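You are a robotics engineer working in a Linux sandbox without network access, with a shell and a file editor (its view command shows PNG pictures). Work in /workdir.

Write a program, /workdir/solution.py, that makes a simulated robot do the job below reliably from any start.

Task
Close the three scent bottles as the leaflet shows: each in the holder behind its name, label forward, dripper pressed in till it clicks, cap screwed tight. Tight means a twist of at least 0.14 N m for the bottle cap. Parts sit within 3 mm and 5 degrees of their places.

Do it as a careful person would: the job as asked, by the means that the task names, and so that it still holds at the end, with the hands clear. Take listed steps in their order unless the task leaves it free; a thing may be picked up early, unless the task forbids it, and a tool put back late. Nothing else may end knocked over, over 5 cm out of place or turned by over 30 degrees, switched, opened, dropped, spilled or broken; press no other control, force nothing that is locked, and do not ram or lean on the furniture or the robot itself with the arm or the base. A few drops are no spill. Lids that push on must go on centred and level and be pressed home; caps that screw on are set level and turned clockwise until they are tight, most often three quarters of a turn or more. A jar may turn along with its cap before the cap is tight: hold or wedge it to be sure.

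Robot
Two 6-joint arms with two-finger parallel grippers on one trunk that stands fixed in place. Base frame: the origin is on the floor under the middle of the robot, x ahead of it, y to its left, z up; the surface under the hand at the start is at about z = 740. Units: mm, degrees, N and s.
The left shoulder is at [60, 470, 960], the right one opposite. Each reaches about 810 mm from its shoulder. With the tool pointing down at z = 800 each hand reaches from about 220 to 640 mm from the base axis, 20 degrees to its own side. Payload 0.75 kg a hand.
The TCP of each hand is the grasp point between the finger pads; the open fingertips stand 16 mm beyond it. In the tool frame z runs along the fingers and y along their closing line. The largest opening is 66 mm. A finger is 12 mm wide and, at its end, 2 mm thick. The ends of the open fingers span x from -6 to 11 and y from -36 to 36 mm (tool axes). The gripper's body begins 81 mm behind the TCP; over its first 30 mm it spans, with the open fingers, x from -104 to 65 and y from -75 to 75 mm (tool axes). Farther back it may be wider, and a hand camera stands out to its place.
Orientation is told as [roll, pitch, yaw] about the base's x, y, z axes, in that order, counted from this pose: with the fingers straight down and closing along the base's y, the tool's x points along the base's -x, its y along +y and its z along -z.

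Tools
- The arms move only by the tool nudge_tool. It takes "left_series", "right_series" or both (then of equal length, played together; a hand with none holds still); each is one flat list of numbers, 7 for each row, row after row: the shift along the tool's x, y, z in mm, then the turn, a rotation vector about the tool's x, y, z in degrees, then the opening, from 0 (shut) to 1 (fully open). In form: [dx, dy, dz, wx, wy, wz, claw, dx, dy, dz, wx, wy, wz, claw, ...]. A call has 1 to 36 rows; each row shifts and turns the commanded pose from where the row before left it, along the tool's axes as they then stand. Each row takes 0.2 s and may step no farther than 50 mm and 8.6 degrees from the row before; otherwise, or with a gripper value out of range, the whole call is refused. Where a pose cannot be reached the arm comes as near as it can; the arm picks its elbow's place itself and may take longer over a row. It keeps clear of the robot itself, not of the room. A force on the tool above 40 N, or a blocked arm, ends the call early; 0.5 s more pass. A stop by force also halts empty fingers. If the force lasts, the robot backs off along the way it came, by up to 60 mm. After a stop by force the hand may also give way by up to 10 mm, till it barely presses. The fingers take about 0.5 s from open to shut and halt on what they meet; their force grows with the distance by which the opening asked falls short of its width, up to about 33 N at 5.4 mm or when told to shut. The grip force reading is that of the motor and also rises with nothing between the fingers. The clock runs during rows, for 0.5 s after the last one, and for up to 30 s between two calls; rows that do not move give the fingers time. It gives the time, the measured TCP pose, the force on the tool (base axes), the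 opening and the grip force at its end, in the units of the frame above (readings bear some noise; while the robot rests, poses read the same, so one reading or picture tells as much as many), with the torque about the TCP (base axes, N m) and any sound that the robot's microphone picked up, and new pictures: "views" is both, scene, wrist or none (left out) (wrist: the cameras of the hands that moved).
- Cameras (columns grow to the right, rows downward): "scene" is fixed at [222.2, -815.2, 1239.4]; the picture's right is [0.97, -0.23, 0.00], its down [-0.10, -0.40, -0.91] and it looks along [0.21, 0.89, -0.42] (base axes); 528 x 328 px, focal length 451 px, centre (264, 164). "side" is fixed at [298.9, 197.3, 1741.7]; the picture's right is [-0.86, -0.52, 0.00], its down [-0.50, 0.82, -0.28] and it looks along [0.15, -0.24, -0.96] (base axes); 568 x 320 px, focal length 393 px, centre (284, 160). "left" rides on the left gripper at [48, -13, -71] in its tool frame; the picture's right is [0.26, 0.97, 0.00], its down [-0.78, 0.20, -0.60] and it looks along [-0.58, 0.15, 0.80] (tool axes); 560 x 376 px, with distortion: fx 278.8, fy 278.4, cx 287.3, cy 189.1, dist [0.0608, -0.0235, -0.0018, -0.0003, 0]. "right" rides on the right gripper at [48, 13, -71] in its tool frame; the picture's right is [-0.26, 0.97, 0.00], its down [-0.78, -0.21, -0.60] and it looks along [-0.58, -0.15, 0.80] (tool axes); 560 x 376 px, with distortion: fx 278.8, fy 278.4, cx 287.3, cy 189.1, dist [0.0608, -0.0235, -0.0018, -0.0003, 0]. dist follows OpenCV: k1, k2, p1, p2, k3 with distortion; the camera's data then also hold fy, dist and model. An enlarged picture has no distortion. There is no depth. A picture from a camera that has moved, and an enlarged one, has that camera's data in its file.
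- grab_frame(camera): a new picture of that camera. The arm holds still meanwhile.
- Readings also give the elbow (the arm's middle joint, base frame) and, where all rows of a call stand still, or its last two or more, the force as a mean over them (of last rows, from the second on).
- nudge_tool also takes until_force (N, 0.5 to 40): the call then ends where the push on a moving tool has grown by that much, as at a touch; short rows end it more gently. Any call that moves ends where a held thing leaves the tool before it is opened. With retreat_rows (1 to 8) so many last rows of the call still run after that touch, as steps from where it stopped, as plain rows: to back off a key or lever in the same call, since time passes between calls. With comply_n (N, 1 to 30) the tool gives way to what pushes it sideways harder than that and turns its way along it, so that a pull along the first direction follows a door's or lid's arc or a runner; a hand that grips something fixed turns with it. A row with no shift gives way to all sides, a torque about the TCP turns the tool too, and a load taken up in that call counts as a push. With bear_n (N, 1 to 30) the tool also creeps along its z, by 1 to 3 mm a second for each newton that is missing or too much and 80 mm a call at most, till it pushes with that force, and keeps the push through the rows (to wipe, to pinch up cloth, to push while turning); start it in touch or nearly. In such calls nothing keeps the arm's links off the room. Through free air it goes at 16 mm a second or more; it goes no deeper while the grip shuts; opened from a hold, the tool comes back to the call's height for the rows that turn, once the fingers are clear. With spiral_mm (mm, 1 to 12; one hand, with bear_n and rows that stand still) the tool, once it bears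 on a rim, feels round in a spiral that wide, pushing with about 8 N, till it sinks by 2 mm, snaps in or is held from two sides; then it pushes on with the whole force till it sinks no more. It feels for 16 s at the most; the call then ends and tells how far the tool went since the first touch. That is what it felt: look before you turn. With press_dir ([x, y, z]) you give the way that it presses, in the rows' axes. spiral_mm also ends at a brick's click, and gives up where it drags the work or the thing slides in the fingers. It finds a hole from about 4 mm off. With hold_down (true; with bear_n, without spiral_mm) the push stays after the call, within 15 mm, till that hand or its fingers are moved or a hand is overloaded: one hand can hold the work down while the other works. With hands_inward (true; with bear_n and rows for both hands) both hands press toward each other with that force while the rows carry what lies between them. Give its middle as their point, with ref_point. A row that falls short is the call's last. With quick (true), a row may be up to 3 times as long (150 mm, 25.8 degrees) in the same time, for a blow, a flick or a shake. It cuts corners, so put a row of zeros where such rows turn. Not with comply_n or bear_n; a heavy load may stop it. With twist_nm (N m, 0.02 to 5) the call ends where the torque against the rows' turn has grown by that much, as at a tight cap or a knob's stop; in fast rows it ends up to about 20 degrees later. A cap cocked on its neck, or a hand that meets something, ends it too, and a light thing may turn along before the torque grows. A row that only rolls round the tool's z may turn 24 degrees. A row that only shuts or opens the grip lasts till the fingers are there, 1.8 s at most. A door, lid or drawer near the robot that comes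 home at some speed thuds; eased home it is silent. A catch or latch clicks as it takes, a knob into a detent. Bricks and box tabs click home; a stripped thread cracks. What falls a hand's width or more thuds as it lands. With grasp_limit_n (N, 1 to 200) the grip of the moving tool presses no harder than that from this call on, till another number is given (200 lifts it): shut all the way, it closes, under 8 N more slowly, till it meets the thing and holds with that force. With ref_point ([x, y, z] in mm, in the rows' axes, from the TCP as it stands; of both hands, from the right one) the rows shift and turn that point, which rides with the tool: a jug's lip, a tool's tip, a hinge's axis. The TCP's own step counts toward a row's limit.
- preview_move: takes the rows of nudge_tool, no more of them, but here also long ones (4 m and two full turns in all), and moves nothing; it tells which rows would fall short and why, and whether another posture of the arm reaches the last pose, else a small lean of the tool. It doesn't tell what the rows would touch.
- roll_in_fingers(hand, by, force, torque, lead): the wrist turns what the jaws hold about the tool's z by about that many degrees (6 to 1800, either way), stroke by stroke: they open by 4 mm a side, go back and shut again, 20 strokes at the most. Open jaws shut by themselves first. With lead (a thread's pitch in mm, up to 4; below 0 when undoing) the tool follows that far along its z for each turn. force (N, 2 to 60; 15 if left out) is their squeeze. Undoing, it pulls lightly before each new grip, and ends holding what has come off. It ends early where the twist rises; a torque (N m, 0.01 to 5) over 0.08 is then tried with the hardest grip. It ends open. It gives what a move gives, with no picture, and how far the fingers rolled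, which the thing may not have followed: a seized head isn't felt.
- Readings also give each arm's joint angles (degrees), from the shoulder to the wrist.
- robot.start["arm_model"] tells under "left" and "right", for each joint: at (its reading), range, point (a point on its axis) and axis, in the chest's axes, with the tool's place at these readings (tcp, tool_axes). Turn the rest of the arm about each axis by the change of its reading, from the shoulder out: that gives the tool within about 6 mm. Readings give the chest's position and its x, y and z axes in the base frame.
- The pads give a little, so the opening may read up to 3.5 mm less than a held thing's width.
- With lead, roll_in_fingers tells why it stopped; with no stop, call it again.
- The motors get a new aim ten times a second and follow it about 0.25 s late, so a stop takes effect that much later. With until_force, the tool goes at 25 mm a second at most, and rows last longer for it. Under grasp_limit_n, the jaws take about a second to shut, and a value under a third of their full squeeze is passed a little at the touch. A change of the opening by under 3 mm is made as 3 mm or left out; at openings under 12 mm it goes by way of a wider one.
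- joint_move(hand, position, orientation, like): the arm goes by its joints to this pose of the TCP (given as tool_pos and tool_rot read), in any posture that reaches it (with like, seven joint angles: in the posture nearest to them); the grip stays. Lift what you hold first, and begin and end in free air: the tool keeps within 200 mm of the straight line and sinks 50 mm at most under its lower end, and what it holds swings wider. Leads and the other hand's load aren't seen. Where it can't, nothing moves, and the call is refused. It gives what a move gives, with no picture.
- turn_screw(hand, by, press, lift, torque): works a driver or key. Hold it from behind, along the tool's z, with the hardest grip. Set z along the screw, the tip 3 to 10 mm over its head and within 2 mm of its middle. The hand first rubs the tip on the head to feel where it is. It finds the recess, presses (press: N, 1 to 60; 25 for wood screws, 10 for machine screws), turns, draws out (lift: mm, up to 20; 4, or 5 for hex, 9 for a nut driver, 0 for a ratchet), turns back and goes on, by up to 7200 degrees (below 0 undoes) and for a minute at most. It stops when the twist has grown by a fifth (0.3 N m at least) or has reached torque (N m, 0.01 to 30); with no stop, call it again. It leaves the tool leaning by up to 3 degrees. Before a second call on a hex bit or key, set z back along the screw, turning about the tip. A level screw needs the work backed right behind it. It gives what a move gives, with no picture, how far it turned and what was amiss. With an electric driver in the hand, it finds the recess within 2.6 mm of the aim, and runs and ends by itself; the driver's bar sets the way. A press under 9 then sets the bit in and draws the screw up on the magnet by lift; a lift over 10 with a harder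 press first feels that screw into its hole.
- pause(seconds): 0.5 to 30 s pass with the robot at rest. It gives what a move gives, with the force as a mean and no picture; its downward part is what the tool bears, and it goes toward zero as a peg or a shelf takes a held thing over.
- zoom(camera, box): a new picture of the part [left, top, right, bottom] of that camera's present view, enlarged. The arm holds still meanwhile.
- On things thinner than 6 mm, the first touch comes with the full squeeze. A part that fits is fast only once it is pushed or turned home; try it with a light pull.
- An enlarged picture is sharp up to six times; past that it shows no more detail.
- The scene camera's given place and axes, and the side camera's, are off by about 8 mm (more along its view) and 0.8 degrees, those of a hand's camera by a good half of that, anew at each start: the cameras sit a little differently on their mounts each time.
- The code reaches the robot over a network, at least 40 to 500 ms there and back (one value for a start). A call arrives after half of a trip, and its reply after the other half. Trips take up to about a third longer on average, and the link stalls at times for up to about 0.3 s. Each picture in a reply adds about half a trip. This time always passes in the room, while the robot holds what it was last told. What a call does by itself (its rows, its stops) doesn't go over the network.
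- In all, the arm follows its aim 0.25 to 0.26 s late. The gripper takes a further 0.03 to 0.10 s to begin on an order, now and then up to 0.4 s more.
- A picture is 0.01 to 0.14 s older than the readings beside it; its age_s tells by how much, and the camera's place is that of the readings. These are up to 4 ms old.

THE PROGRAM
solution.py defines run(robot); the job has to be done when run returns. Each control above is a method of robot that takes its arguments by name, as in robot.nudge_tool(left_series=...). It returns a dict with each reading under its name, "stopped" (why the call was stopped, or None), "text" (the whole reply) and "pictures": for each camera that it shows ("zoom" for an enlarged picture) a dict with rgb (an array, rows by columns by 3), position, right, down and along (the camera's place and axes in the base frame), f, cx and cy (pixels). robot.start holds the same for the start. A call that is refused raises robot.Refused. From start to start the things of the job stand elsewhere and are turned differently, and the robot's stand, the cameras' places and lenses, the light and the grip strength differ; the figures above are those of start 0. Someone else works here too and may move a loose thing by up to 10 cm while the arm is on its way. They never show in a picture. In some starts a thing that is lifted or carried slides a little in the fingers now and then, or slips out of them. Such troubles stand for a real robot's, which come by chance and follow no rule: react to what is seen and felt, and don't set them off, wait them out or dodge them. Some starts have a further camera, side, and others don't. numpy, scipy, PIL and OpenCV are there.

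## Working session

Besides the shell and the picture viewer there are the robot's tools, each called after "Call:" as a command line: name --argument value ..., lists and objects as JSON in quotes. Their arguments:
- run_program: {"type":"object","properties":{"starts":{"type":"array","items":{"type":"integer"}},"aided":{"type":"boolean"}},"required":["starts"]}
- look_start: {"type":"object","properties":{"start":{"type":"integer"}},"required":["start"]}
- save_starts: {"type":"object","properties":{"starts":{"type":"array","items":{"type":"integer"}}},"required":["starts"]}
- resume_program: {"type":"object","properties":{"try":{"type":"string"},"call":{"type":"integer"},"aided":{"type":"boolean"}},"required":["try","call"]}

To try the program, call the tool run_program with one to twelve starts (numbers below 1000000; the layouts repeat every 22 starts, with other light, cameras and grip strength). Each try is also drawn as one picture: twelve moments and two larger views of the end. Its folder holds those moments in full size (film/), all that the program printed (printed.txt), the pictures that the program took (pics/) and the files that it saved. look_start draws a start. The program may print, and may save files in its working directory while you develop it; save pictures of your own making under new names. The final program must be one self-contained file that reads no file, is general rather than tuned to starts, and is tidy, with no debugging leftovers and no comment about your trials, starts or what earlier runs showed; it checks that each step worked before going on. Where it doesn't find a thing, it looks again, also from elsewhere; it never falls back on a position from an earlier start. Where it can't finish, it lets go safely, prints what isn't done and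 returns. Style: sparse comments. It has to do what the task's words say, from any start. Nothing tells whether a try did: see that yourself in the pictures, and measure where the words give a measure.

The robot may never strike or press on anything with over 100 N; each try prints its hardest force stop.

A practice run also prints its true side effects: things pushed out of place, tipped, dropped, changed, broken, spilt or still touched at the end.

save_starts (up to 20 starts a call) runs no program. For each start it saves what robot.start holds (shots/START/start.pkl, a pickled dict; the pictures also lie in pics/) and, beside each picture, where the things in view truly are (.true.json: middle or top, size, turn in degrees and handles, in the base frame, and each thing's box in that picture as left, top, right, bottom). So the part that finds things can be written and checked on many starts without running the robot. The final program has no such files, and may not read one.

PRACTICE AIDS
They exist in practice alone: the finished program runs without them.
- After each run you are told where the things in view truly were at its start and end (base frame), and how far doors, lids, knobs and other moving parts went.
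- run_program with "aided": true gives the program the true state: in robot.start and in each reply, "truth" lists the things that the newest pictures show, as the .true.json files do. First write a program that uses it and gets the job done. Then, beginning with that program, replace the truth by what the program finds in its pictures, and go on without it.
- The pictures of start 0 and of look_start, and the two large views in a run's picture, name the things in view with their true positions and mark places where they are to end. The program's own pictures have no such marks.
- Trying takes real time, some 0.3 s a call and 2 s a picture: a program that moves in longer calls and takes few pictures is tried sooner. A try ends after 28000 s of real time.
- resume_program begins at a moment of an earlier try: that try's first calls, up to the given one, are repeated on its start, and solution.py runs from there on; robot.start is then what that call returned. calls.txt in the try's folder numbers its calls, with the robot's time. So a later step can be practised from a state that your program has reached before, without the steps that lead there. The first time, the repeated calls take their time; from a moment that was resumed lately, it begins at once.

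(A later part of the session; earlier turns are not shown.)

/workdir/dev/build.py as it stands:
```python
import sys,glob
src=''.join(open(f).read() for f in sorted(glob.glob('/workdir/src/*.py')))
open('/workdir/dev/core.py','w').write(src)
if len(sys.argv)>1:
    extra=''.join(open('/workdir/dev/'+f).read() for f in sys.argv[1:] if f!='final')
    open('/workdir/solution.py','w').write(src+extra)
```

```bash
cd /workdir; cat src/f_cell.py src/g_plan.py
```

```text
# ---------------------------------------------------------------- the work place

CALIBRATION_VIEWS = vec((0, 8, 935), (25, 25, 920), (-20, 38, 905), (-45, 30, 910), (-45, 8, 950), (-70, 33, 910),
                        (-90, 25, 925), (-105, 10, 960))
SURVEY_VIEWS = ((590, 300, 940, -105, 20), (470, 330, 1010, -90, 0), (330, 110, 1040, 0, -10), (330, 290, 1030, -60, 0))
FURTHER_VIEWS = ((300, 400, 1000, 0, -10), (480, 150, 960, -60, -5), (330, -20, 980, -40, -15))
KINDS, PROPPED_LEANS = ("bottle", "dripper", "cap"), (20, 45, 70, 110, 135)


class Cell:
    """The arms, and what is known of the things on the table."""

    def __init__(self, robot):
        self.robot = robot
        self.arms = [Arm(robot, "left"), Arm(robot, "right")]
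        self.holder, self.order, self.relief, self.parts = None, None, None, []

    def park(self, arm):
        pose = Pose(tool_axes(-20 * arm.sign, 5), (340, 420 * arm.sign, 990))
        if norm(arm.pose.p - pose.p) > 40:
            arm.travel(pose)

    def travel(self, arm, target):
        self.park(self.arms[arm is self.arms[0]])
        arm.travel(target)

    def aimed(self, arm, target, heading, tilt, height, through=(0, 0, 22)):
        """The reachable tool pose at this height that best shows the target behind a point of the tool."""
        R = tool_axes(heading, tilt)
        sight = R @ unit(through - arm.camera.p)
        camera = R @ arm.camera.p + UP * height
        p = target + sight * (camera[2] - target[2]) / sight[2] - R @ arm.camera.p
        return arm.pulled_in(Pose(R, p), 575)

    def placed(self, kind, slot):
        return next((part for part in self.parts if part.kind == kind and part.slot == slot), None)

    def seat(self, kind, slot):
        """Where a part comes to rest at a pocket."""
        if kind == "bottle":
            return self.holder.pose @ standing(0, (1 - slot) * POCKET_PITCH, POCKET_FLOOR)
        return standing(*self.placed("bottle", slot).pose(UP * (DRIPPER_HOME if kind == "dripper" else CAP_LOOSE)))

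    def done(self, kind, slot):
        return any(part.kind == kind and part.slot == slot and part.home for part in self.parts)

    def due(self, kind):
        """The pockets at which a part of this kind is the next to be made fast."""
        below = KINDS[:KINDS.index(kind)]
        return [slot for slot in range(3) if not self.done(kind, slot) and all(self.done(k, slot) for k in below)]

    def open_seats(self, kind):
        return [slot for slot in self.due(kind) if not self.placed(kind, slot)]

    def others(self, *left_out, slot=None):
        """The known things, but for some parts and what is at one pocket."""
        parts = [part for part in self.parts if part not in left_out and (slot is None or part.slot != slot)]
        return [self.holder] + parts

    def find_holder(self, thorough):
        orders = list(itertools.permutations(range(3)))
        found = [spot_holder(View(picture), orders) for picture in self.robot.start["pictures"].values()]
        for arm, y in itertools.product(self.arms, (40, 160, -60)):
            if max(f[0] for f in found) > 1.6 and not thorough:
                break
            self.travel(arm, Pose(tool_axes(-10 * arm.sign, 15), (370, y * arm.sign, 990)))
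            found.append(spot_holder(arm.snap(), orders))
        score, self.order, pose, _ = max(found, key=lambda f: f[0])
        if score < 1.2:
            raise Trouble("the holder was not found")
        self.holder = Body(holder_shape(self.order), pose)

    def sight_holder(self, arm, offset):
        """Look at the holder from many sides. Returns the fingers' fit and the views with their measured poses."""
        target = self.holder.pose(vec(-20, 0, HOLDER_HEIGHT))
        arm.set_opening(MAX_OPENING)
        views, pairs = [], []
        for heading, tilt, height in CALIBRATION_VIEWS + offset:
            pose = self.aimed(arm, target, heading * arm.sign, tilt, height)
            if np.isfinite(arm.strain(pose.p, pose.R)):
                self.travel(arm, pose)
                wide = arm.snap()
                views.append(wide)
                guess = guess_camera(wide, self.holder, self.order)
                if guess:
                    pairs.append((wide, arm.snap((wide.pose @ guess.inv())(self.holder.surroundings(6))), guess))
        fingers = fit_fingers(views)
        sights = [(close, locate_camera(wide, close, guess, fingers[2], self.holder)) for wide, close, guess in pairs]
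        sights = [(view, pose) for view, pose in sights if pose]
        if len(sights) < 4:
            raise Trouble(f"the {arm.side} camera did not see the holder well enough")
        return fingers, sights

    def calibrate(self, offset):
        fingers, sights = {}, []
        for arm in self.arms:
            arm.set_error(np.zeros(len(ERROR_SLACK)))
            fingers[arm.side], found = self.sight_holder(arm, offset)
            sights += found
        misses = calibrate(self.arms, sights, fingers, self.holder)
        note("calibration", misses.round(1), self.holder.pose.p, self.holder.pose.yaw)
        if np.median(misses) > 4:
            raise Trouble("the arms could not be calibrated on the holder")

    def prepare(self):
        """Find the holder and calibrate on it, from other places if that fails."""
        for attempt, offset in enumerate(vec((0, 0, 0), (8, -4, 25), (-8, 4, 45))):
            try:
                self.find_holder(attempt > 0)
                return self.calibrate(offset)
            except FAILURES as trouble:
                print("Trying again:", trouble)
        raise Trouble("the holder could not be measured")

    def look_round(self, stations):
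        sightings = []
        for arm in sorted(self.arms, key=lambda arm: abs(arm.pose.p[1])):
            for x, y, z, heading, tilt in stations:
                pose = Pose(tool_axes(heading * arm.sign, tilt), (x, self.holder.pose.p[1] + y * arm.sign, z))
                self.travel(arm, arm.pulled_in(pose, 575))
                arm.set_opening(MAX_OPENING)
                sightings.append(Sighting(arm.snap(), self.holder))
        return sightings

    def inspect(self, part, blockers, overview):
        """Look closely at what may be a part, to see how it rests. Returns it, or None if it is something else.

        Wide pictures of its surroundings are added to the overview."""
        arm = min(self.arms, key=lambda arm: norm(arm.shoulder - part.centre))
        sightings = []
        for heading in heading_of(part.centre - arm.shoulder) + vec(-50, 0, 50):
            self.travel(arm, self.aimed(arm, part.centre, heading, 12, TRAVEL_HEIGHT, (20, 0, 16)))
            arm.set_opening(MAX_OPENING)
            overview.append(Sighting(arm.snap(), self.holder))
            sightings.append(Sighting(arm.snap(part.surroundings(18)), self.holder))
        poses = [part.pose, *rest_poses(part.kind, part.centre, LEANS[part.kind], part.heights.min())]
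        part = fit_resting(part.kind, poses, sightings, blockers, (5, 4, 3, 2))
        if part.kind == "bottle" and part.match < 0.8:
            poses = [part.pose, *rest_poses(part.kind, part.centre, PROPPED_LEANS, TABLE + 5)]
            propped = fit_resting(part.kind, poses, sightings, blockers, (7, 5, 3, 2), 12)
            note("propped", propped.centre, propped.pose.lean, propped.match, "against", part.match)
            part = propped if propped.match > part.match + 0.07 else part
        if part.kind == "cap":
            find_mouth(part, sightings, blockers)
        note("inspect", part.kind, part.centre, part.pose.lean, part.pose.yaw, part.match, part.seen)
        shot([s.view for s in sightings], [part])
        return part if part.match > 0.62 and part.seen > 30 else None

    def gather(self, kind, sightings, before):
        """Note the parts of a kind that the pictures show; those that have moved since before are inspected."""
        for slot in self.open_seats(kind):
            part = find_seated(kind, self.seat(kind, slot), sightings, self.others())
            if part:
                part.slot = None if kind == "bottle" else slot
                self.parts.append(part)
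        wanted = 3 - sum(part.kind == kind for part in self.parts)
        y = self.holder.pose.p[1] + vec(-1, 1) * (500 if before else 440)
        found = wanted and find_parts(kind, wanted, sightings, (225, 730), y, self.holder, self.parts, bool(before))
        settled = [old for old in before if old.kind == kind and old.upright and not old.doubtful]
        for k, part in enumerate(found or ()):
            stayed = any(norm(old.centre - part.centre) < 6 for old in settled)
            if wanted and before and not (stayed and part.upright and part.match > 0.65):
                part = self.inspect(part, self.others() + found[k + 1:k + wanted], sightings)
            if wanted and part and not any(other.covers(part.centre, 3) for other in self.parts):
                self.parts.append(part)
                wanted -= 1

    def survey(self):
        """Find all loose parts and the heights of everything else, from more places if anything is amiss."""
        before, sightings = self.parts, []
        for stations in [SURVEY_VIEWS + FURTHER_VIEWS] if before else [SURVEY_VIEWS, FURTHER_VIEWS]:
            sightings += self.look_round(stations)
            self.parts = [part for part in before if part.home]
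            for kind in KINDS:
                self.gather(kind, sightings, before)
            if len(self.parts) == 3 * len(KINDS):
                break
        for part in self.parts:
            if part.kind == "bottle" and part.slot is None and part.upright:
                read_label(part, sightings, self.others(part))
        self.relief = Relief(sightings, self.others())
        keep(sightings)


# ---------------------------------------------------------------- planning

HEADINGS, TILTS, ALL_TILTS = np.arange(0, 360, 5.0), np.arange(15, 61, 5.0), np.arange(-45, 66, 5.0)
REGRIP_COST, AWKWARD_COST, FAR_OUT = 3.0, 8.0, (540, 600)
FOOTPRINTS = {"bottle": 32.0, "dripper": 15.0, "cap": 21.0}

# A point of the fingers, the tip, goes this high on a part's axis and this far short of it. Fallen parts are pinched.
CORNER = vec(8.5, 0, 16)
Grip = namedtuple("Grip", "height short opening width tip tilts", defaults=(CORNER, TILTS))
GRIPS = {"bottle": Grip(82.5, 2.0, 44, 20.5), "dripper": Grip(13.0, 2.5, 38, 18.9), "cap": Grip(9.0, 1.0, 46, 28.5)}
NARROW_GRIPS = {kind: GRIPS[kind]._replace(height=height, opening=opening, tilts=np.arange(0, 71, 5.0))
                for kind, height, opening in (("bottle", 85.0, 34), ("dripper", 14.0, 30), ("cap", 21.0, 40))}
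PINCHES = {"bottle": [Grip(height, 0.0, opening, 38.0, vec(3.5, 0, depth), ALL_TILTS) for height, opening, depth in
                      ((42, 64, 4), (60, 55, 4), (16, 55, 4), (16, 66, 13), (58, 66, 13), (14, 54, 13), (89, 38, 12))],
           "dripper": [Grip(15.0, 0.0, 40, 18.9, vec(3.5, 0, 11.5), ALL_TILTS)],
           "cap": [Grip(15.0, 0.0, 52, 28.5, vec(3.5, 0, 8), ALL_TILTS)]}

# A part is taken with the tool at a heading and tilt, and brought to a goal: at a pocket, or else on the table.
Move = namedtuple("Move", "cost part arm grip heading tilt goal slot")


def grasp_at(pose, heading, tilt, grip):
    """The tool's place and axes for gripping a part that has a pose."""
    R = tool_axes(heading, tilt)
    return pose(UP * grip.height) - grip.short * np.cross(R[..., 1], UP) - R @ grip.tip, R


class Obstacles:
    """Ceilings over everything that stands about, one for each safety margin."""
    MARGINS, COSTS = (4, 8, 14, 22), vec(0, 0.3, 1.2, 5, np.inf)

    def __init__(self, relief, bodies):
        self.cells = relief.cells
        heights = np.where(relief.heights > TABLE, relief.heights, 0).astype(np.float32)
        for solid in (solid for body in bodies for solid in body.solids()):
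            patch = np.zeros(heights.shape, np.float32)
            outline = cv2.convexHull(self.cells(solid)[:, ::-1].astype(np.int32))
            cv2.fillConvexPoly(patch, outline, float(solid[:, 2].max()))
            heights = np.maximum(heights, patch)
        sizes = [2 * round(margin / relief.STEP) + 1 for margin in self.MARGINS]
        discs = [cv2.getStructuringElement(cv2.MORPH_ELLIPSE, (size, size)) for size in sizes]
        self.ceilings = np.dstack([cv2.dilate(heights, disc) + margin for disc, margin in zip(discs, self.MARGINS)])

    def lift_needed(self, points):
        """For each margin, by how much each set of points would have to rise to keep it."""
        i, j = np.moveaxis(self.cells(points), -1, 0)
        return (self.ceilings[i, j] - points[..., 2:]).max(-2)

    def cost(self, points):
        return self.COSTS[(self.lift_needed(points) > 0).sum(-1)]


def pose_costs(arms, obstacles, p, R, opening):
    """For each arm, the cost of tool poses that are reached from above."""
    costs = np.array([np.maximum(arm.strain(p, R), arm.strain(p + 30 * UP, R)) for arm in arms])
    able = np.isfinite(costs).any(0)
    if able.any():
        points = hand_points(opening) @ np.swapaxes(R[able], 1, 2) + p[able][:, None]
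        low = points[:, -len(HAND_BODY):, 2].min(1) < TABLE + 12
        costs[:, able] += np.where(low, np.inf, obstacles.cost(points))
    return costs


def grasp_costs(arms, obstacles, pose, grip):
    """The cost of each grasp of a part: by arm, tilt, and heading counted from the part's yaw."""
    tilt, heading = np.meshgrid(grip.tilts, HEADINGS + pose.yaw, indexing="ij")
    costs = pose_costs(arms, obstacles, *grasp_at(pose, heading, tilt, grip), grip.opening)
    return (costs + np.minimum(((tilt - 25) / 22) ** 2, 2.5)).astype(np.float32)


def fouls(part, grip):
    """Which grasps, by tilt and heading, would bring the open fingers down on a lying part itself."""
    tilt, heading = np.meshgrid(grip.tilts, HEADINGS + part.pose.yaw, indexing="ij")
    p, R = grasp_at(part.pose, heading, tilt, grip)
    points = hand_points(grip.opening)[:-len(HAND_BODY)] @ np.swapaxes(R, -1, -2) + p[..., None, :]
    points[..., 2] = np.maximum(points[..., 2], part.pose(UP * grip.height)[2])
    local = part.pose.inv()(points)
    return np.any([(local @ planes[:, :3].T + planes[:, 3]).max(-1).min(-1) < 1.5 for planes in part.shape.planes], 0)


def free_places(cell, obstacles, radius):
    grid = plane_grid((310, 640), cell.holder.pose.p[1] + vec(-245, 246), TABLE, 35).reshape(-1, 3)
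    footprint = np.vstack([ring(r, 0, 24) for r in np.arange(radius, 0, -15.0)])
    return [place for place in grid if obstacles.cost(place + footprint) == 0]


def cheapest(costs):
    return np.unravel_index(costs.argmin(), costs.shape)


class Planner:
    """Finds the next move for one kind of part: straight to a pocket, or to a free spot for a better grip."""

    def __init__(self, cell, kind):
        self.cell, self.kind, self.spots = cell, kind, None

    def costs(self, pose, bodies):
        return grasp_costs(self.cell.arms, Obstacles(self.cell.relief, bodies), pose, GRIPS[self.kind])

    def free_spots(self):
        """Spots on the table, each with its grasp costs by the part's yaw and the costs of turning a part there."""
        if self.spots is None:
            obstacles = Obstacles(self.cell.relief, self.cell.others())
            turned = np.add.outer(*[np.arange(len(HEADINGS))] * 2) % len(HEADINGS)
            self.spots = []
            for place in free_places(self.cell, obstacles, FOOTPRINTS[self.kind]):
                plain = grasp_costs(self.cell.arms, obstacles, standing(*place), GRIPS[self.kind])
                costs = np.moveaxis(plain[..., turned], 2, 0)
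                self.spots.append((place, costs, (plain + costs).min((1, 2, 3))[turned[-np.arange(len(HEADINGS))]]))
        return self.spots

    def plan(self, part, slot):
        seat = self.cell.seat(self.kind, slot)
        start = self.costs(part.pose, self.cell.others(part))
        end = self.costs(seat, self.cell.others(part, slot=slot))
        if any(other.slot is None and other.covers(seat.p, 5) for other in self.cell.parts if other is not part):
            end += np.inf
        way = end.argmin(2)
        if self.kind != "bottle":
            end = end.min(2, keepdims=True)
        a, t, g = cheapest(start + end)
        goal = seat if self.kind == "bottle" else standing(*seat.p, HEADINGS[way[a, t]] - HEADINGS[g])
        best = (np.inf if part.doubtful else (start + end).min(), (a, t, g), goal, slot)
        for place, costs, turning in self.free_spots() if best[0] > REGRIP_COST + 1 else ():
            onward = (costs + end).min((1, 2, 3))
            onward = np.minimum(onward, (turning + onward).min(1) + REGRIP_COST)
            total = (start + costs).min((1, 2, 3)) + onward + REGRIP_COST
            total += 0.002 * (norm(place - part.pose.p) + norm(place - seat.p))
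            if total.min() < best[0]:
                k = total.argmin()
                best = (total[k], cheapest(start + costs[k]), standing(*place, HEADINGS[k]), None)
        cost, (a, t, g), goal, slot = best
        return Move(cost, part, self.cell.arms[a], GRIPS[self.kind], part.pose.yaw + HEADINGS[g], TILTS[t], goal, slot)

    def next_move(self):
        cell = self.cell
        loose = [part for part in cell.parts if part.kind == self.kind and part.slot is None and part.upright]
        slots = cell.open_seats(self.kind)
        moves = {(part, slot): self.plan(part, slot) for part in loose for slot in slots
                 if part.scent in (None, cell.order[slot])}
        shares = [[moves[pair] for pair in zip(loose, order) if pair in moves]
                  for order in itertools.permutations(slots)]
        share = min(shares, key=lambda share: sum(min(move.cost, 100) - 200 for move in share))
        move = min(share, key=lambda move: move.cost, default=None)
        if move is None or not np.isfinite(move.cost):
            for part in loose:
                part.doubtful = True
            raise Trouble(f"no {self.kind} was found within reach")
        return move


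def clearing_move(cell, part):
    """A move to open ground for a standing part that is hard to get at, or will be once the holder is filled."""
    seats = [cell.seat("bottle", slot) for slot in range(3) if part.kind != "bottle" or cell.done("bottle", slot)]
    filled = [Body(shape, seat.shifted(UP * z)) for seat in seats for shape, z in ((SHAPES["bottle"], 0), (CAP, 90))]
    later, usual = Obstacles(cell.relief, [cell.holder, *filled]), GRIPS[part.kind]
    if grasp_costs(cell.arms, later, part.pose, usual).min() < AWKWARD_COST:
        return None
    now = Obstacles(cell.relief, cell.others(part))
    places = [place for place in free_places(cell, now, FOOTPRINTS[part.kind])
              if grasp_costs(cell.arms, later, standing(*place), usual).min() < REGRIP_COST]
    best = None
    for grip, extra in ((usual, 0), (NARROW_GRIPS[part.kind], 4)):
        start = grasp_costs(cell.arms, now, standing(*part.pose.p), grip) + extra
        for place in places if np.isfinite(start).any() else ():
            end = grasp_costs(cell.arms, now, standing(*place), grip)
            total = start + end.min(2, keepdims=True) + 0.004 * norm(place - part.pose.p)
            if total.min() < (best.cost if best else np.inf):
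                a, t, g = cheapest(total)
                goal = standing(*place, part.pose.yaw + HEADINGS[end[a, t].argmin()] - HEADINGS[g])
                best = Move(total.min(), part, cell.arms[a], grip, HEADINGS[g], grip.tilts[t], goal, None)
    return best


class Righting:
    """Finds the first move of the cheapest way to stand a fallen part up. The move's goal is a pose of the tool.

    Tilting the hand changes the part's lean by as much. Where that is not enough, it is laid down elsewhere first."""

    def __init__(self, cell, part):
        self.arms, self.part = cell.arms, part
        self.obstacles = Obstacles(cell.relief, cell.others(part))
        self.places = free_places(cell, self.obstacles, max(FOOTPRINTS[part.kind], 0.45 * part.shape.height))
        self.leans = np.unique(np.outer((-1, 1), LEANS[part.kind]))

    def mismatch(self, lean):
        """How badly a part, taken at a lean, comes to rest: by the hand's tilt, and by the lean and tilt at the end."""
        errors = wrap(np.subtract.outer(np.add.outer(lean, ALL_TILTS), np.add.outer(self.leans, ALL_TILTS)))
        return np.where(np.abs(errors) < 14, (errors / 4) ** 2, np.inf)

    def costs(self, grip):
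        """Grasp costs by lean, place, arm, tilt and heading."""
        tables = {lean: [grasp_costs(self.arms, self.obstacles, resting(self.part.kind, place, 0, lean), grip)
                         for place in self.places] for lean in LEANS[self.part.kind]}
        return np.array([tables[abs(lean)] for lean in self.leans])

    def remaining(self, costs):
        """The cost of what is still to do, by lean, place and heading."""
        to_do = np.where(self.leans == 0, 0, np.inf)[:, None, None] + np.zeros((len(self.places), len(HEADINGS)))
        for _ in range(2):
            ends = (costs + to_do[:, :, None, None]).min((1, 4))
            onward = (self.mismatch(self.leans)[:, None] + ends.swapaxes(0, 1)[:, None]).min((3, 4))
            to_do = np.minimum(to_do, (costs + onward[:, None, :, :, None]).min((2, 3)) + 2 * REGRIP_COST)
            to_do = np.minimum(to_do, np.roll(to_do[::-1], len(HEADINGS) // 2, 2))
        distances = norm(np.array(self.places) - self.part.centre)[:, None]
        return to_do + 0.5 * np.minimum(to_do, 40).mean(2, keepdims=True) + 0.003 * distances

    def best_move(self, grip, start, ends):
        """The jaws straighten a part that lies askew. A small one may be gripped any way, only to move it."""
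        part, leans = self.part, self.leans
        best_ends, options = ends.min((1, 4)).swapaxes(0, 1), []
        for g, heading in enumerate(HEADINGS):
            lean = part.pose.lean * (1 if abs(wrap(heading)) < 90 else -1)
            askew = abs(wrap(heading, 180)) * part.sided
            total = start[:, :, g, None, None] + self.mismatch(lean) + best_ends[:, None] + min(askew / 6, 4) ** 2
            if askew > 20:
                total[:, :, np.abs(leans - lean) > 30] = np.inf
            options.append((total.min(), heading, cheapest(total)))
        cost, heading, (a, t, lean, end_t) = min(options, key=lambda option: option[0])
        s, g = cheapest(ends[lean, :, a, end_t])
        goal = resting(part.kind, self.places[s], HEADINGS[g], leans[lean])
        p, R = grasp_at(goal, HEADINGS[g], ALL_TILTS[end_t], grip)
        note("righting", part.kind, part.centre, part.pose.lean, part.pose.yaw, "cost", cost, grip.height, self.arms[a].side, heading, ALL_TILTS[t], "->", self.places[s], HEADINGS[g], ALL_TILTS[end_t], leans[lean])
        return Move(cost, part, self.arms[a], grip, part.pose.yaw + heading, ALL_TILTS[t], Pose(R, p), None)

    def next_move(self):
        part, to_do = self.part, None
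        for grip in PINCHES[part.kind] if self.places else ():
            start = grasp_costs(self.arms, self.obstacles, part.pose, grip)
            if part.kind == "bottle":
                start[:, fouls(part, grip) | (np.abs(wrap(HEADINGS, 180)) > 35)] = np.inf
            if np.isfinite(start).any():
                to_do = self.remaining(self.costs(PINCHES[part.kind][0])) if to_do is None else to_do
                move = self.best_move(grip, start, self.costs(grip) + to_do[:, :, None, None])
                if np.isfinite(move.cost):
                    return move
        return None


def easiest_spot(cell, arm):
    """Where on the table the held part is best stood, with the grip that it has."""
    part, hold = arm.held, arm.grasp.inv()
    obstacles = Obstacles(cell.relief, cell.others(part))
    R = turn(np.outer(HEADINGS, UP))
    options = [(np.inf, None)]
    for place in free_places(cell, obstacles, FOOTPRINTS[part.kind]):
        costs = pose_costs([arm], obstacles, place + R @ hold.p, R @ hold.R, arm.opening + 20)[0]
        options.append((costs.min() + 0.01 * norm(place - arm.pose.p), standing(*place, HEADINGS[costs.argmin()])))
    _, goal = min(options, key=lambda option: option[0])
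    if goal is None:
        raise Trouble(f"there is no room to stand a {part.kind}")
    return goal


def carry_way(arm, obstacles, start, goal, turning):
    """Poses of the held part from above its start to above a goal: low, and not far out at the edge of reach."""
    hold = arm.grasp.inv()
    R = turn(np.outer(np.linspace(start.yaw, start.yaw + turning, 31), UP))
    load = np.vstack([hold(hand_points(arm.opening)), arm.held.shape.points[::3]]) @ np.swapaxes(R, 1, 2)
    first, last = (np.r_[pose.p[:2], max(start.p[2], goal.p[2])] for pose in (start, goal))
    grid = (first + last) / 2 + box(*[np.arange(-140, 141, 35)] * 2, (0,))

    def along(corners, shares):
        lengths = np.r_[0, np.cumsum(norm(np.diff(corners, axis=0)) + 0.01)]
        return np.array([np.interp(shares * lengths[-1], lengths, c) for c in corners.T]).T, lengths[-1]

    best = (np.inf, None, 0)
    for vias in [*grid[:, None], *itertools.permutations(grid.reshape(9, 9, 3)[::2, ::2].reshape(-1, 3), 2)]:
        corners = np.array([first, *vias, last])
        places, length = along(corners, np.linspace(0, 1, len(R)))
        cost = length * (0.2 + 0.6 * ramp(places[:, 0], *FAR_OUT).mean()) + 10 * len(vias)
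        if cost < best[0]:
            lift = UP * max(obstacles.lift_needed(load + places[:, None])[:, 2].max(), 0)
            cost += 2 * lift[2] + 10 * min(arm.strain(places + lift + R @ hold.p, R @ hold.R).max(), 50)
            best = min(best, (cost, corners + lift, length), key=lambda way: way[0])
    _, corners, length = best
    note("way", corners.round(), best[0])
    shares = np.r_[0, eased(int(1.5 * max(length / 18, abs(turning) / 6)) + 2)]
    return [standing(*place, start.yaw + turning * s) for place, s in zip(along(corners, shares)[0], shares)]


def stroke_plan(cell, cap):
    """The arm, tilt, first heading and length of the strokes that turn a cap on its bottle."""
    obstacles = Obstacles(cell.relief, cell.others(slot=cap.slot))
    costs = grasp_costs(cell.arms, obstacles, standing(*cap.pose.p), GRIPS["cap"]) + TILTS[:, None] / 30
    plans = []
    for steps in (4, 6, 9, 12, 15, 18):
        worst = np.max([np.roll(costs, k, 2) for k in range(steps + 1)], 0)
        a, t, g = cheapest(worst)
        plans.append((worst.min() + 25 / steps, cell.arms[a], TILTS[t], HEADINGS[g], 5 * steps))
    cost, *plan = min(plans, key=lambda plan: plan[0])
    note("strokes", cost, plan[0].side, *plan[1:])
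    if not np.isfinite(cost):
        raise Trouble("the cap is out of reach")
    return plan
```

```bash
cd /workdir; cat src/h_work.py
```

```text
# ---------------------------------------------------------------- the job

# How far above its seat a part is clear of what it goes into, and how far above it may rest when it is in.
ENTRY = {"bottle": HOLDER_HEIGHT - POCKET_FLOOR, "dripper": BOTTLE_HEIGHT - DRIPPER_HOME, "cap": 13.5}
RESTING = {"bottle": 3.5, "dripper": 6.0, "cap": 5.0}
NUDGES = vec((0, 0, 0), (0, 0, 0), (-1.2, 0, 0), (1.2, 0, 0), (0, 1.2, 0), (0, -1.2, 0))
FLANGE_TOP, ASTRIDE = 18.0, Grip(22.5, 0.5, 28, 12.0)
GRIP_FORCE, FIRM_PUSH, TIGHT_TWIST = 40, 27, 0.26
BOTTLE_TOP = box((-24, 24), (-24, 24), (58, 130))


class Worker:
    def __init__(self, cell):
        self.cell = cell

    # looking

    def look(self, arm, part, doubt):
        """Measure a part's place afresh; doubt is how far off (mm) it may be."""
        if part.slot is not None and part.kind != "bottle":
            return self.gauge(arm, part, doubt)
        view = arm.snap(part.surroundings(8 + doubt))
        before = part.pose
        part.loosen((0, 0, min(doubt, 4) * part.sided, doubt, doubt, min(doubt, 1.5)))
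        spins = (0, -6, 6) if part.sided else (0,)
        shifts = box(*[(0, -1.3 * doubt, 1.3 * doubt)] * 2, (0,))
        starts = [before.turned(UP * spin, part.centre).shifted(shift) for spin in spins for shift in shifts]
        best_fit([view], part, starts, (doubt / 2 + 2, 2.5, 2, 1.5, 1, 1), self.cell.others(part))
        note("look", part.kind, desc(part.pose), "moved", part.pose.p - before.p, part.match, part.seen)
        shot([view], [part])
        if part.match < 0.45 or part.seen < 20:
            raise Trouble(f"a {part.kind} is not where it was")

    def gauge(self, arm, part, doubt):
        """Measure a dripper or cap together with the bottle that it sits on."""
        bottle = self.cell.placed("bottle", part.slot)
        view = arm.snap(bottle.pose(BOTTLE_TOP))
        camera, view.slack = view.pose, vec(0, 0, 0, 2, 2, 0)
        bottle.loosen((0, 0, 2, 0, 0, 0))
        part.loosen((1, 1, 0, 0.2, 0.2, 3))
        under, yaw, fits = bottle.pose, part.pose.yaw, []
        for height in self.height(part) + vec(0, -2.5, 2.5):
            view.pose, bottle.pose, part.pose = camera, under, standing(*under(UP * height), yaw)
            adjust([view], [part, bottle], (doubt + 2, 2.5, 1.5, 1, 0.7), self.cell.others(slot=part.slot))
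            fits.append((part.match, part.pose, bottle.pose, view.pose))
            if part.match > 0.7:
                break
        part.match, part.pose, bottle.pose, view.pose = max(fits, key=lambda fit: fit[0])
        shot([view], [part, bottle])
        for body in self.cell.parts:
            if body.slot == part.slot:
                body.pose = body.pose.shifted(camera.p - view.pose.p)
        note("gauge", part.kind, self.height(part), desc(part.pose), camera.p - view.pose.p, part.match, part.seen, bottle.match)
        if part.match < 0.4:
            raise Trouble(f"a {part.kind} is not on its bottle")

    def height(self, part):
        return part.pose.p[2] - self.cell.placed("bottle", part.slot).pose.p[2]

    def check_grip(self, arm, bottle=None):
        """Measure how the held part sits in the fingers, and with it the bottle that it goes onto."""
        part = arm.held
        pose = arm.pose @ arm.grasp
        corners = pose(box(*zip(part.shape.points.min(0) - vec(12, 12, 16), part.shape.points.max(0) + 12)))
        view = arm.snap(corners if bottle is None else np.vstack([corners, bottle.pose(BOTTLE_TOP)]))
        if abs(arm.opening - GRIPS[part.kind].width) > 3.5:
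            raise Trouble(f"a {part.kind} is not in the fingers as it should be")
        tool, axes = arm.pose, turn(UP * arm.attitude[0])
        part.pose = tool @ arm.grasp
        part.loosen((0.5, 3, 3 * (part.kind == "bottle"), 2, 0.4, 2), arm.grasp.inv()(CORNER), axes)
        starts = [part.pose.turned(axes[:, 1] * swing, tool(CORNER)).shifted(axes @ slide)
                  for swing in (0, -6, 6, -14, 14) for slide in box((0, -4, 4), (0,), (0, -4, 4, -8, -12))]
        starts += [part.pose.turned(UP * spin + axes[:, 1] * swing, part.pose(UP * part.shape.height))
                   for spin in (-5, 5, -10, 10) for swing in (0, -3, 3) if part.kind == "bottle"]
        best_fit([view], part, starts, (3, 2, 1.5, 1, 0.7), self.cell.others(part))
        note("grip", part.kind, desc(part.pose), "slid", part.pose.p - arm.pose(arm.grasp.p), part.match, part.seen, arm.opening, arm.grip)
        if part.match < 0.5:
            shot([view], [part])
            raise Trouble(f"a {part.kind} has shifted in the fingers")
        swing = norm(turn_of((tool @ arm.grasp).R @ part.pose.R.T))
        arm.grasp = tool.inv() @ part.pose
        if swing > 10:
            raise Trouble(f"a {part.kind} has turned in the fingers")
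        if bottle:
            before = bottle.pose
            bottle.loosen((0, 0, 2, 2, 2, 0))
            adjust([view], [bottle], (4, 3, 2, 1.5, 1, 0.7), self.cell.others(bottle))
            note("  under it", bottle.pose.p, bottle.pose.p - before.p, bottle.match, bottle.seen)
            if bottle.match < 0.5:
                bottle.pose = before
        shot([view], [part] + [bottle] * bool(bottle))

    def label_agrees(self, move):
        """Read a bottle's label from close by before it goes to a pocket."""
        cell, arm, bottle = self.cell, move.arm, move.part
        cell.travel(arm, cell.aimed(arm, bottle.centre, move.heading, min(move.tilt, 30), TRAVEL_HEIGHT, (20, 0, 16)))
        arm.set_opening(MAX_OPENING)
        self.look(arm, bottle, 6)
        yaw = bottle.pose.yaw
        read_label(bottle, [Sighting(arm.snap(), cell.holder)], cell.others(bottle))
        same_face = abs(wrap(bottle.pose.yaw - yaw)) < 45
        bottle.doubtful = same_face and bottle.scent is None
        return same_face and bottle.scent == cell.order[move.slot]

    # handling

    def close_in(self, arm, part, heading, tilt, grip):
        """With the open fingers round a part, bring them to the grip's place."""
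        for _ in range(3):
            self.look(arm, part, 2)
            p, R = grasp_at(part.pose, heading, tilt, grip)
            shift, _ = arm.miss(Pose(R, p), grip.tip)
            level, height = (0.8, 0.5) if part.kind == "dripper" else (1.2, 1.0)
            if norm(shift[:2]) > 1.6 * level or abs(shift[2]) > 1.6 * height:
                arm.settle(Pose(R, p), grip.tip, level, height, 1.2)
            if norm(shift) < 3:
                break

    def reach(self, arm, part, heading, tilt, grip):
        """Bring the open fingers down round a part."""
        def target(above):
            p, R = grasp_at(part.pose.shifted(UP * above), heading, tilt, grip)
            return Pose(R, p)

        above = 16 + part.heights.max() - target(0)(FINGER[:2])[:, 2].min()
        self.cell.travel(arm, target(above))
        arm.set_opening(grip.opening)
        self.look(arm, part, 6)
        if norm(arm.miss(target(above), grip.tip)[0][:2]) > 3:
            arm.move(target(above), 6)
        arm.move(target(1 if part.upright else 4), 6)
        self.close_in(arm, part, heading, tilt, grip)

    def take(self, move):
        arm, part, grip = move.arm, move.part, move.grip
        self.reach(arm, part, move.heading, move.tilt, grip)
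        arm.set_opening(0, grasp_limit_n=GRIP_FORCE)
        if arm.opening < 8:
            raise Trouble(f"the fingers have missed a {part.kind}")
        grasp = arm.pose.inv() @ part.pose
        arm.held, arm.grasp = part, grasp.shifted(vec(0, -grasp(UP * grip.height)[1], 0))

    def carry(self, arm, goal):
        """Take the held part to a pose: low over the table if it is upright, else high over everything."""
        part, hold, now = arm.held, arm.grasp.inv(), arm.pose @ arm.grasp
        if max(now.lean, goal.lean) > 20:
            return arm.travel(goal @ hold, TRAVEL_HEIGHT - 20 + norm(arm.grasp(part.shape.points)).max())
        start = standing(*now.p, now.yaw)
        first, last = (wrap((pose @ hold).yaw + 45 * arm.sign) for pose in (start, goal))
        obstacles = Obstacles(self.cell.relief, self.cell.others(part))
        way = [arm.pulled_in(pose @ hold, 599) for pose in carry_way(arm, obstacles, start, goal, last - first)]
        arm.lift(way[0], 12)
        arm.check(arm.follow(way + arm.line(goal @ hold, 8, way[-1])))

    def hover(self, arm, goal, bottle=None):
        """Carry the held part to a pose in free air; again, if it has slid in the fingers on the way."""
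        for _ in range(3):
            before = arm.grasp
            self.carry(arm, goal)
            self.check_grip(arm, bottle)
            if norm(arm.grasp.p - before.p) < 4 and norm(turn_of(arm.grasp.R @ before.R.T)) < 4:
                break

    def release(self, arm, opening, push=2.0):
        arm.held = None
        arm.relax(push)
        arm.set_opening(opening)

    def set_down(self, arm, goal):
        part = arm.held
        self.hover(arm, goal.shifted(UP * 16))
        if arm.lower(goal @ arm.grasp.inv(), arm.grasp.p, 2.0, -8.0, 1.5) > 7:
            raise Trouble(f"something is in the way of a {part.kind}")
        part.pose = standing(*arm.pose(arm.grasp.p), goal.yaw)
        self.release(arm, GRIPS[part.kind].opening)
        self.look(arm, part, 3)
        part.doubtful = False

    def insert(self, arm, slot, yaw):
        """Bring the held part into its pocket or onto its bottle, till it rests there."""
        part, cell = arm.held, self.cell
        bottle, entry = cell.placed("bottle", slot), ENTRY[part.kind]

        def target(above, nudge=NUDGES[0]):
            shift = UP * above + turn(UP * arm.attitude[0]) @ nudge
            return standing(*(cell.seat(part.kind, slot).p + shift), yaw) @ arm.grasp.inv()

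        self.hover(arm, standing(*(cell.seat(part.kind, slot).p + UP * (entry + 16)), yaw), bottle)
        arm.lower(target(0), arm.grasp.p, entry, entry + 5)
        for attempt, nudge in enumerate(NUDGES):
            self.check_grip(arm, bottle)
            caught = part.kind == "cap" and attempt > 0 and bottle.match < 0.5
            if caught:
                gap = arm.lower(arm.pose.shifted(-UP * (entry + 5)), arm.grasp.p, -50)
            else:
                gap = arm.lower(target(0, nudge), arm.grasp.p, entry, tolerance=0.35 if part.kind == "dripper" else 0.5)
            note("inserted", part.kind, gap, caught)
            if caught or gap < RESTING[part.kind]:
                part.pose, part.slot = standing(*(cell.seat(part.kind, slot).p + UP * gap), yaw), slot
                return
            arm.lift(target(entry + 6), 4)
        raise Trouble(f"a {part.kind} would not go in")

    def transfer(self, move):
        arm, part = move.arm, move.part
        note("MOVE", part.kind, desc(part.pose), move.cost, arm.side, wrap(move.heading), move.tilt, desc(move.goal), move.slot)
        if part.kind == "bottle" and move.slot is not None and not self.label_agrees(move):
            return
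        self.take(move)
        self.check_grip(arm)
        arm.lift(arm.pose.shifted(UP * 20), 6)
        self.check_grip(arm)
        if move.slot is None:
            return self.set_down(arm, move.goal)
        arm.clicked = False
        self.insert(arm, move.slot, move.goal.yaw)
        if part.kind == "dripper":
            return self.press(arm, part, (6, 9, 12, 15, 18))
        self.release(arm, move.grip.opening)
        if part.kind == "bottle":
            self.check_seated(arm, part)

    def turn_over(self, move):
        """Move a fallen part as planned, then look how everything has come to rest."""
        arm, grip = move.arm, move.grip
        self.take(move)
        self.carry(arm, move.goal.shifted(UP * 22) @ arm.grasp)
        arm.lower(move.goal, grip.tip, 2.0, -10.0, 1.5)
        self.release(arm, grip.opening, 0)
        self.cell.relief = None

    # making fast

    def check_seated(self, arm, bottle):
        self.look(arm, bottle, 3)
        off = self.cell.seat("bottle", bottle.slot).inv() @ bottle.pose
        note("seated", desc(off))
        if np.abs(off.p).max() > 3 or abs(off.yaw) > 5:
            raise Trouble("a bottle does not sit in its pocket")
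        bottle.pose, bottle.home = bottle.pose.shifted(-UP * off.p[2]), True

    def press(self, arm, dripper, forces):
        """Push the gripped dripper straight down, harder and harder, till it clicks."""
        start, q, sideways = arm.pose, arm.q + arm.band(arm.q)[1] * vec(0, 1, 1, 0, 0, 0), np.zeros(3)
        force = 0
        for force in forces:
            if arm.clicked or arm.send([q + arm.give(q, sideways - UP * force)], still=1):
                break
            sideways += vec(0.35, 0.35, 0) * arm.miss(start, CORNER)[0]
            note("press", force, -arm.miss(start, CORNER)[0], arm.force, arm.clicked)
        self.release(arm, 44, 6.0)
        arm.lift(arm.pose.shifted(UP * 10), 5)
        self.look(arm, dripper, 2)
        proud = self.height(dripper) - DRIPPER_HOME
        dripper.home = proud < 2 if arm.clicked else (force >= FIRM_PUSH and proud < 0.8)

    def press_again(self, dripper):
        """Press on the dripper's flange from above, with its nozzle between the fingertips."""
        obstacles = Obstacles(self.cell.relief, self.cell.others(slot=dripper.slot))
        a, t, g = cheapest(grasp_costs(self.cell.arms, obstacles, standing(*dripper.pose.p), ASTRIDE))
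        arm = self.cell.arms[a]
        self.reach(arm, dripper, HEADINGS[g], TILTS[t], ASTRIDE)
        arm.set_opening(ASTRIDE.width)
        arm.clicked = False
        p, R = grasp_at(dripper.pose, HEADINGS[g], TILTS[t], ASTRIDE._replace(height=FLANGE_TOP))
        gap = arm.lower(Pose(R, p), CORNER, 2.0, -3.0, 0.7)
        note("astride", gap, arm.opening)
        hardest = FIRM_PUSH if self.height(dripper) < DRIPPER_HOME + 0.8 else FIRM_PUSH + 9
        self.press(arm, dripper, range(9, hardest + 1, 3) if gap > -2.3 else ())

    def stroke(self, arm, cap, length, free, careful):
        """Turn the gripped cap clockwise, step by step. Returns the most twist felt beyond that of free running."""
        start, angle, most, twist = arm.pose, 0.0, 0.0, 0.0
        low = self.height(cap) < CAP_TIGHT + 4
        while angle < length - 2 and most < TIGHT_TWIST:
            step = 3 if careful else 15 if not low else 8 if twist < 0.08 else 4
            angles = angle + step * np.linspace(0.2, 1, 5)
            poses = [start.turned(-UP * a, cap.pose.p).shifted(-UP * THREAD_PITCH * a / 360) for a in angles]
            arm.check(arm.follow(poses, -UP * 4, learn=False))
            angle = angles[-1]
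            felt = [torque for at, torque in free if abs(at - angle) <= 15]
            twist = arm.torque[2] - (np.clip(np.median(felt), 0.05, 0.35) if felt else 0.15)
            most = max(most, twist)
            trace(arm.torque[2])
            if not low:
                free.append((angle, arm.torque[2]))
        note("stroke", self.height(cap), most, traced(), arm.opening, arm.grip, arm.pose(CORNER) - poses[-1](CORNER))
        return most

    def screw(self, cap):
        """Turn a cap stroke by stroke till the twist rises, twice, with the cap down on its bottle."""
        grip = GRIPS["cap"]
        arm, tilt, first, length = stroke_plan(self.cell, cap)
        self.reach(arm, cap, first, tilt, grip)
        free, firm, idle, lowest = [], 0, 0.0, self.height(cap)
        while idle < 450:
            angle = length if self.height(cap) > CAP_TIGHT + 2 else min(length, 45)
            arm.set_opening(0, grasp_limit_n=GRIP_FORCE)
            if abs(arm.opening - grip.width) > 3:
                raise Trouble("the cap is not between the fingers")
            twist = self.stroke(arm, cap, angle, free, firm > 0)
            self.release(arm, grip.opening, 0)
            turned = wrap(arm.attitude[0] - first)
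            headings = first + turned * (1 - eased(int(abs(turned) / 6) + 2))
            arm.check(arm.follow([Pose(R, p) for p, R in zip(*grasp_at(cap.pose, headings, tilt, grip))]))
            self.close_in(arm, cap, first, tilt, grip)
            idle, lowest = (0.0, self.height(cap)) if self.height(cap) < lowest - 0.5 else (idle + angle, lowest)
            firm += self.height(cap) < CAP_TIGHT + 3 and twist > (TIGHT_TWIST if idle < 200 else 0.17)
            if firm == 2:
                cap.home = True
                return
        raise Trouble("a cap does not go down on its thread")

    # the whole

    def step(self, kind):
        """Do the next thing for a kind of part. Parts of any kind that lie fallen or shut in are seen to first."""
        cell = self.cell
        for part in cell.parts:
            if part.kind == kind and part.slot is not None and not part.home:
                return self.screw(part) if kind == "cap" else self.press_again(part)
        for part in cell.parts:
            if part.slot is None:
                move = clearing_move(cell, part) if part.upright else Righting(cell, part).next_move()
                if move:
                    return self.transfer(move) if part.upright else self.turn_over(move)
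        self.transfer(Planner(cell, kind).next_move())

    def put_back(self, arm):
        """Stand the held part on a free spot, or else let it straight down till it rests on something."""
        with suppress(*FAILURES):
            arm.lift(arm.pose.shifted(UP * 15), 5)
            self.check_grip(arm)
        for _ in range(2):
            with suppress(*FAILURES):
                self.hover(arm, easiest_spot(self.cell, arm).shifted(UP * 25))
                break
        if arm.opening > 4:
            bottom = (arm.pose @ arm.grasp)(arm.held.shape.points)[:, 2].min()
            arm.lower(arm.pose.shifted(UP * (TABLE - bottom)), CORNER, -50, -8.0)

    def let_go(self):
        """Put down whatever is held, and open the hands."""
        for arm in self.cell.arms:
            arm.read(self.cell.robot.pause(seconds=0.5))
            if arm.held and arm.held.slot is None and arm.opening > 4:
                with suppress(*FAILURES):
                    self.put_back(arm)
            if arm.claw < 0.3:
                self.release(arm, max(arm.opening + 15, 44), 0)

    def work(self, kind):
        """Make all parts of a kind fast. After any trouble, look round afresh."""
        cell, troubles = self.cell, 0
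        for _ in range(40):
            if not cell.due(kind) or troubles > 7:
                return
            try:
                checkpoint(self)
                if cell.relief is None:
                    cell.survey()
                self.step(kind)
            except FAILURES as trouble:
                note("TROUBLE", repr(trouble))
                print("Looking again:", trouble)
                self.let_go()
                troubles, cell.relief = troubles + 1, None


def report(cell):
    undone = [f"{SCENTS[scent]} {kind}" for kind in KINDS for slot, scent in enumerate(cell.order or range(3))
              if not cell.done(kind, slot)]
    print("Not done: " + ", ".join(undone) if undone else "All three bottles are in the holder and closed.")


def run(robot):
    cell = Cell(robot)
    worker = Worker(cell)
    try:
        cell.prepare()
        for kind in KINDS:
            worker.work(kind)
    except FAILURES as trouble:
        print("Stopped:", trouble)
        with suppress(*FAILURES):
            worker.let_go()
    for arm in cell.arms:
        with suppress(*FAILURES):
            cell.park(arm)
    report(cell)
```

```bash
cd /workdir; cat dev/r1.py; cat dev/res.py; cat dev/slip.py; cat dev/bonly.py; cat dev/full.py
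```

```text
POINTS=(('032_start60',395),('032_start58',951),('032_start61',417),('032_start56',429),('032_start64',561))
def pick(robot):
    def at(run,n): return float(open(f'/workdir/runs/{run}/calls.txt').read().split('\n')[n-1].split()[1])
    run,n=min(POINTS,key=lambda p:abs(at(*p)-robot.start['time_s']));return f'/workdir/runs/{run}/state{n}.pkl'
_run=run
def run(robot):
    global STATE;STATE=pick(robot);_run(robot)
def BODY(w):
    w.work('bottle');print('bottles home',sum(p.home for p in w.cell.parts))
def run(robot):
    robot=Tap(robot);w=restore(robot,STATE)
    for a in w.cell.arms: a.__dict__.setdefault('clicked',False)
    try: BODY(w)
    except Exception: print(traceback.format_exc()[-900:])
    print('end',CLOCK);save(kept=KEPT)
RNG=np.random.default_rng()
DROPS={'bottle':1,'dripper':1,'cap':1}
_follow=Arm.follow
_carry=Worker.carry
def follow_drop(self,poses,*a,**k):
    if not getattr(self,'drop',False) or len(poses)<16 or not self.held: return _follow(self,poses,*a,**k)
    self.drop=False
    n=int(RNG.integers(2,len(poses)));claw=self.claw
    real=self.robot.nudge_tool
    path=[self.q]
    for pose in poses[:n+1]: path.append(self.solve(pose,path[-1]))
    cmds=[q+(self.command-self.q) for q in path[1:]]
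    cut=max(len(cmds)-4,0)
    if cut: self.send(cmds[:cut])
    def tap(**kw):
        s=kw[self.side+'_series']
        for i in range(max(len(s)//7-2,0),len(s)//7): s[7*i+6]=min((self.opening+14)/66,1)
        return real(**kw)
    self.robot.__dict__['nudge_tool']=tap
    try: self.send(cmds[cut:])
    finally: del self.robot.__dict__['nudge_tool']
    note('DROPPED',self.held.kind,n,len(poses),(self.pose@self.grasp).p)
    self.send([],still=5);self.lost_aim=True
    return 'the held thing left the tool (practice)'
def carry_drop(self,arm,*a,**k):
    kind=arm.held.kind
    if DROPS[kind]>0 and RNG.random()<DROP_P: DROPS[kind]-=1;arm.drop=True
    return _carry(self,arm,*a,**k)
DROP_P=0.35
_hover=Worker.hover;FAULTS=[1]
def hover_fault(self,arm,goal,bottle=None):
    _hover(self,arm,goal,bottle)
    if FAULTS[0] and RNG.random()<0.1: FAULTS[0]=0;raise Trouble('practice fault')
Worker.hover=hover_fault
Arm.follow=follow_drop;Worker.carry=carry_drop
DROPS={'bottle':2,'dripper':0,'cap':0};DROP_P=0.6;FAULTS[0]=0
_work=Worker.work
def work_b(self,kind):
    if kind=='bottle': _work(self,kind)
    elif kind=='dripper':
        if self.cell.relief is None: self.cell.survey()
        for p in self.cell.parts:
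            if not p.home and not p.upright: print('left lying',p.kind,p.centre.round(),p.pose.lean)
        print('parts',len(self.cell.parts),'bottles home',sum(p.home for p in self.cell.parts))
Worker.work=work_b
report=lambda cell:None
_run=run
def run(robot):
    robot=Tap(robot)
    try: _run(robot)
    except Exception: print(traceback.format_exc()[-900:])
    print('end',CLOCK)
    save(kept=KEPT)
```

```bash
cd /workdir; python3 dev/build.py dbg.py res.py r1.py; ls runs | grep 032_
```

```text
032_start44
032_start45
032_start56
032_start57
032_start58
032_start59
032_start60
032_start61
032_start62
032_start63
032_start64
032_start65
```

Call:
resume_program --try "032_start58" --call 951

```text
start 58: the program ran to its end; ended at 1753 s after 317 calls; force stops 0; side effects: none; picture: runs/038_start58/film.png
truly, at the start (base frame, mm): spearmint scent bottle middle [510.0, 149.0, 788.0], turned 166.0 degrees; eucalyptus scent bottle middle [581.0, 189.0, 788.0], turned -124.0 degrees; rosemary scent bottle middle [424.0, 82.0, 788.0], turned -97.0 degrees; dripper middle [429.0, -25.0, 752.0], turned 62.0 degrees; bottle cap middle [402.0, -235.0, 755.0], turned 86.0 degrees; dripper middle [384.0, -108.0, 752.0], turned -141.0 degrees; bottle cap middle [529.0, -247.0, 755.0], turned -113.0 degrees; dripper middle [342.0, -70.0, 752.0], turned 89.0 degrees; bottle cap middle [610.0, -157.0, 755.0], turned 78.0 degrees; foot cup middle [448.0, -410.0, 752.0], turned -86.0 degrees; square tube middle [618.0, -330.0, 790.0], turned -87.0 degrees; pattern screen middle [543.0, -395.0, 750.0], turned -96.0 degrees; notched rail middle [423.0, 355.0, 750.0], turned -90.0 degrees; notched rail middle [475.0, 355.0, 750.0], turned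 -90.0 degrees
truly, at the end (base frame, mm): spearmint scent bottle middle [538.0, 42.0, 796.0], turned -89.0 degrees; eucalyptus scent bottle middle [538.0, -30.0, 796.0], turned -92.0 degrees; rosemary scent bottle middle [538.0, -102.0, 796.0], turned -91.0 degrees; dripper middle [429.0, -25.0, 752.0], turned 62.0 degrees; bottle cap middle [402.0, -235.0, 755.0], turned 86.0 degrees; dripper middle [384.0, -108.0, 752.0], turned -141.0 degrees; bottle cap middle [529.0, -247.0, 755.0], turned -113.0 degrees; dripper middle [342.0, -70.0, 752.0], turned 89.0 degrees; bottle cap middle [610.0, -157.0, 755.0], turned 78.0 degrees; scent bottle leaflet middle [790.0, -40.0, 873.0], turned -95.0 degrees; foot cup middle [448.0, -410.0, 752.0], turned -86.0 degrees; pattern screen middle [543.0, -395.0, 750.0], turned -96.0 degrees; square tube middle [618.0, -330.0, 790.0], turned -87.0 degrees; guide lid middle [448.0, -640.0, 748.0], turned -95.0 degrees; notched rail middle [475.0, 355.0, 750.0], turned -90.0 degrees; notched rail middle [423.0, 355.0, 750.0], turned -90.0 degrees
bottles home 3
end [1752.4, 1268]
```

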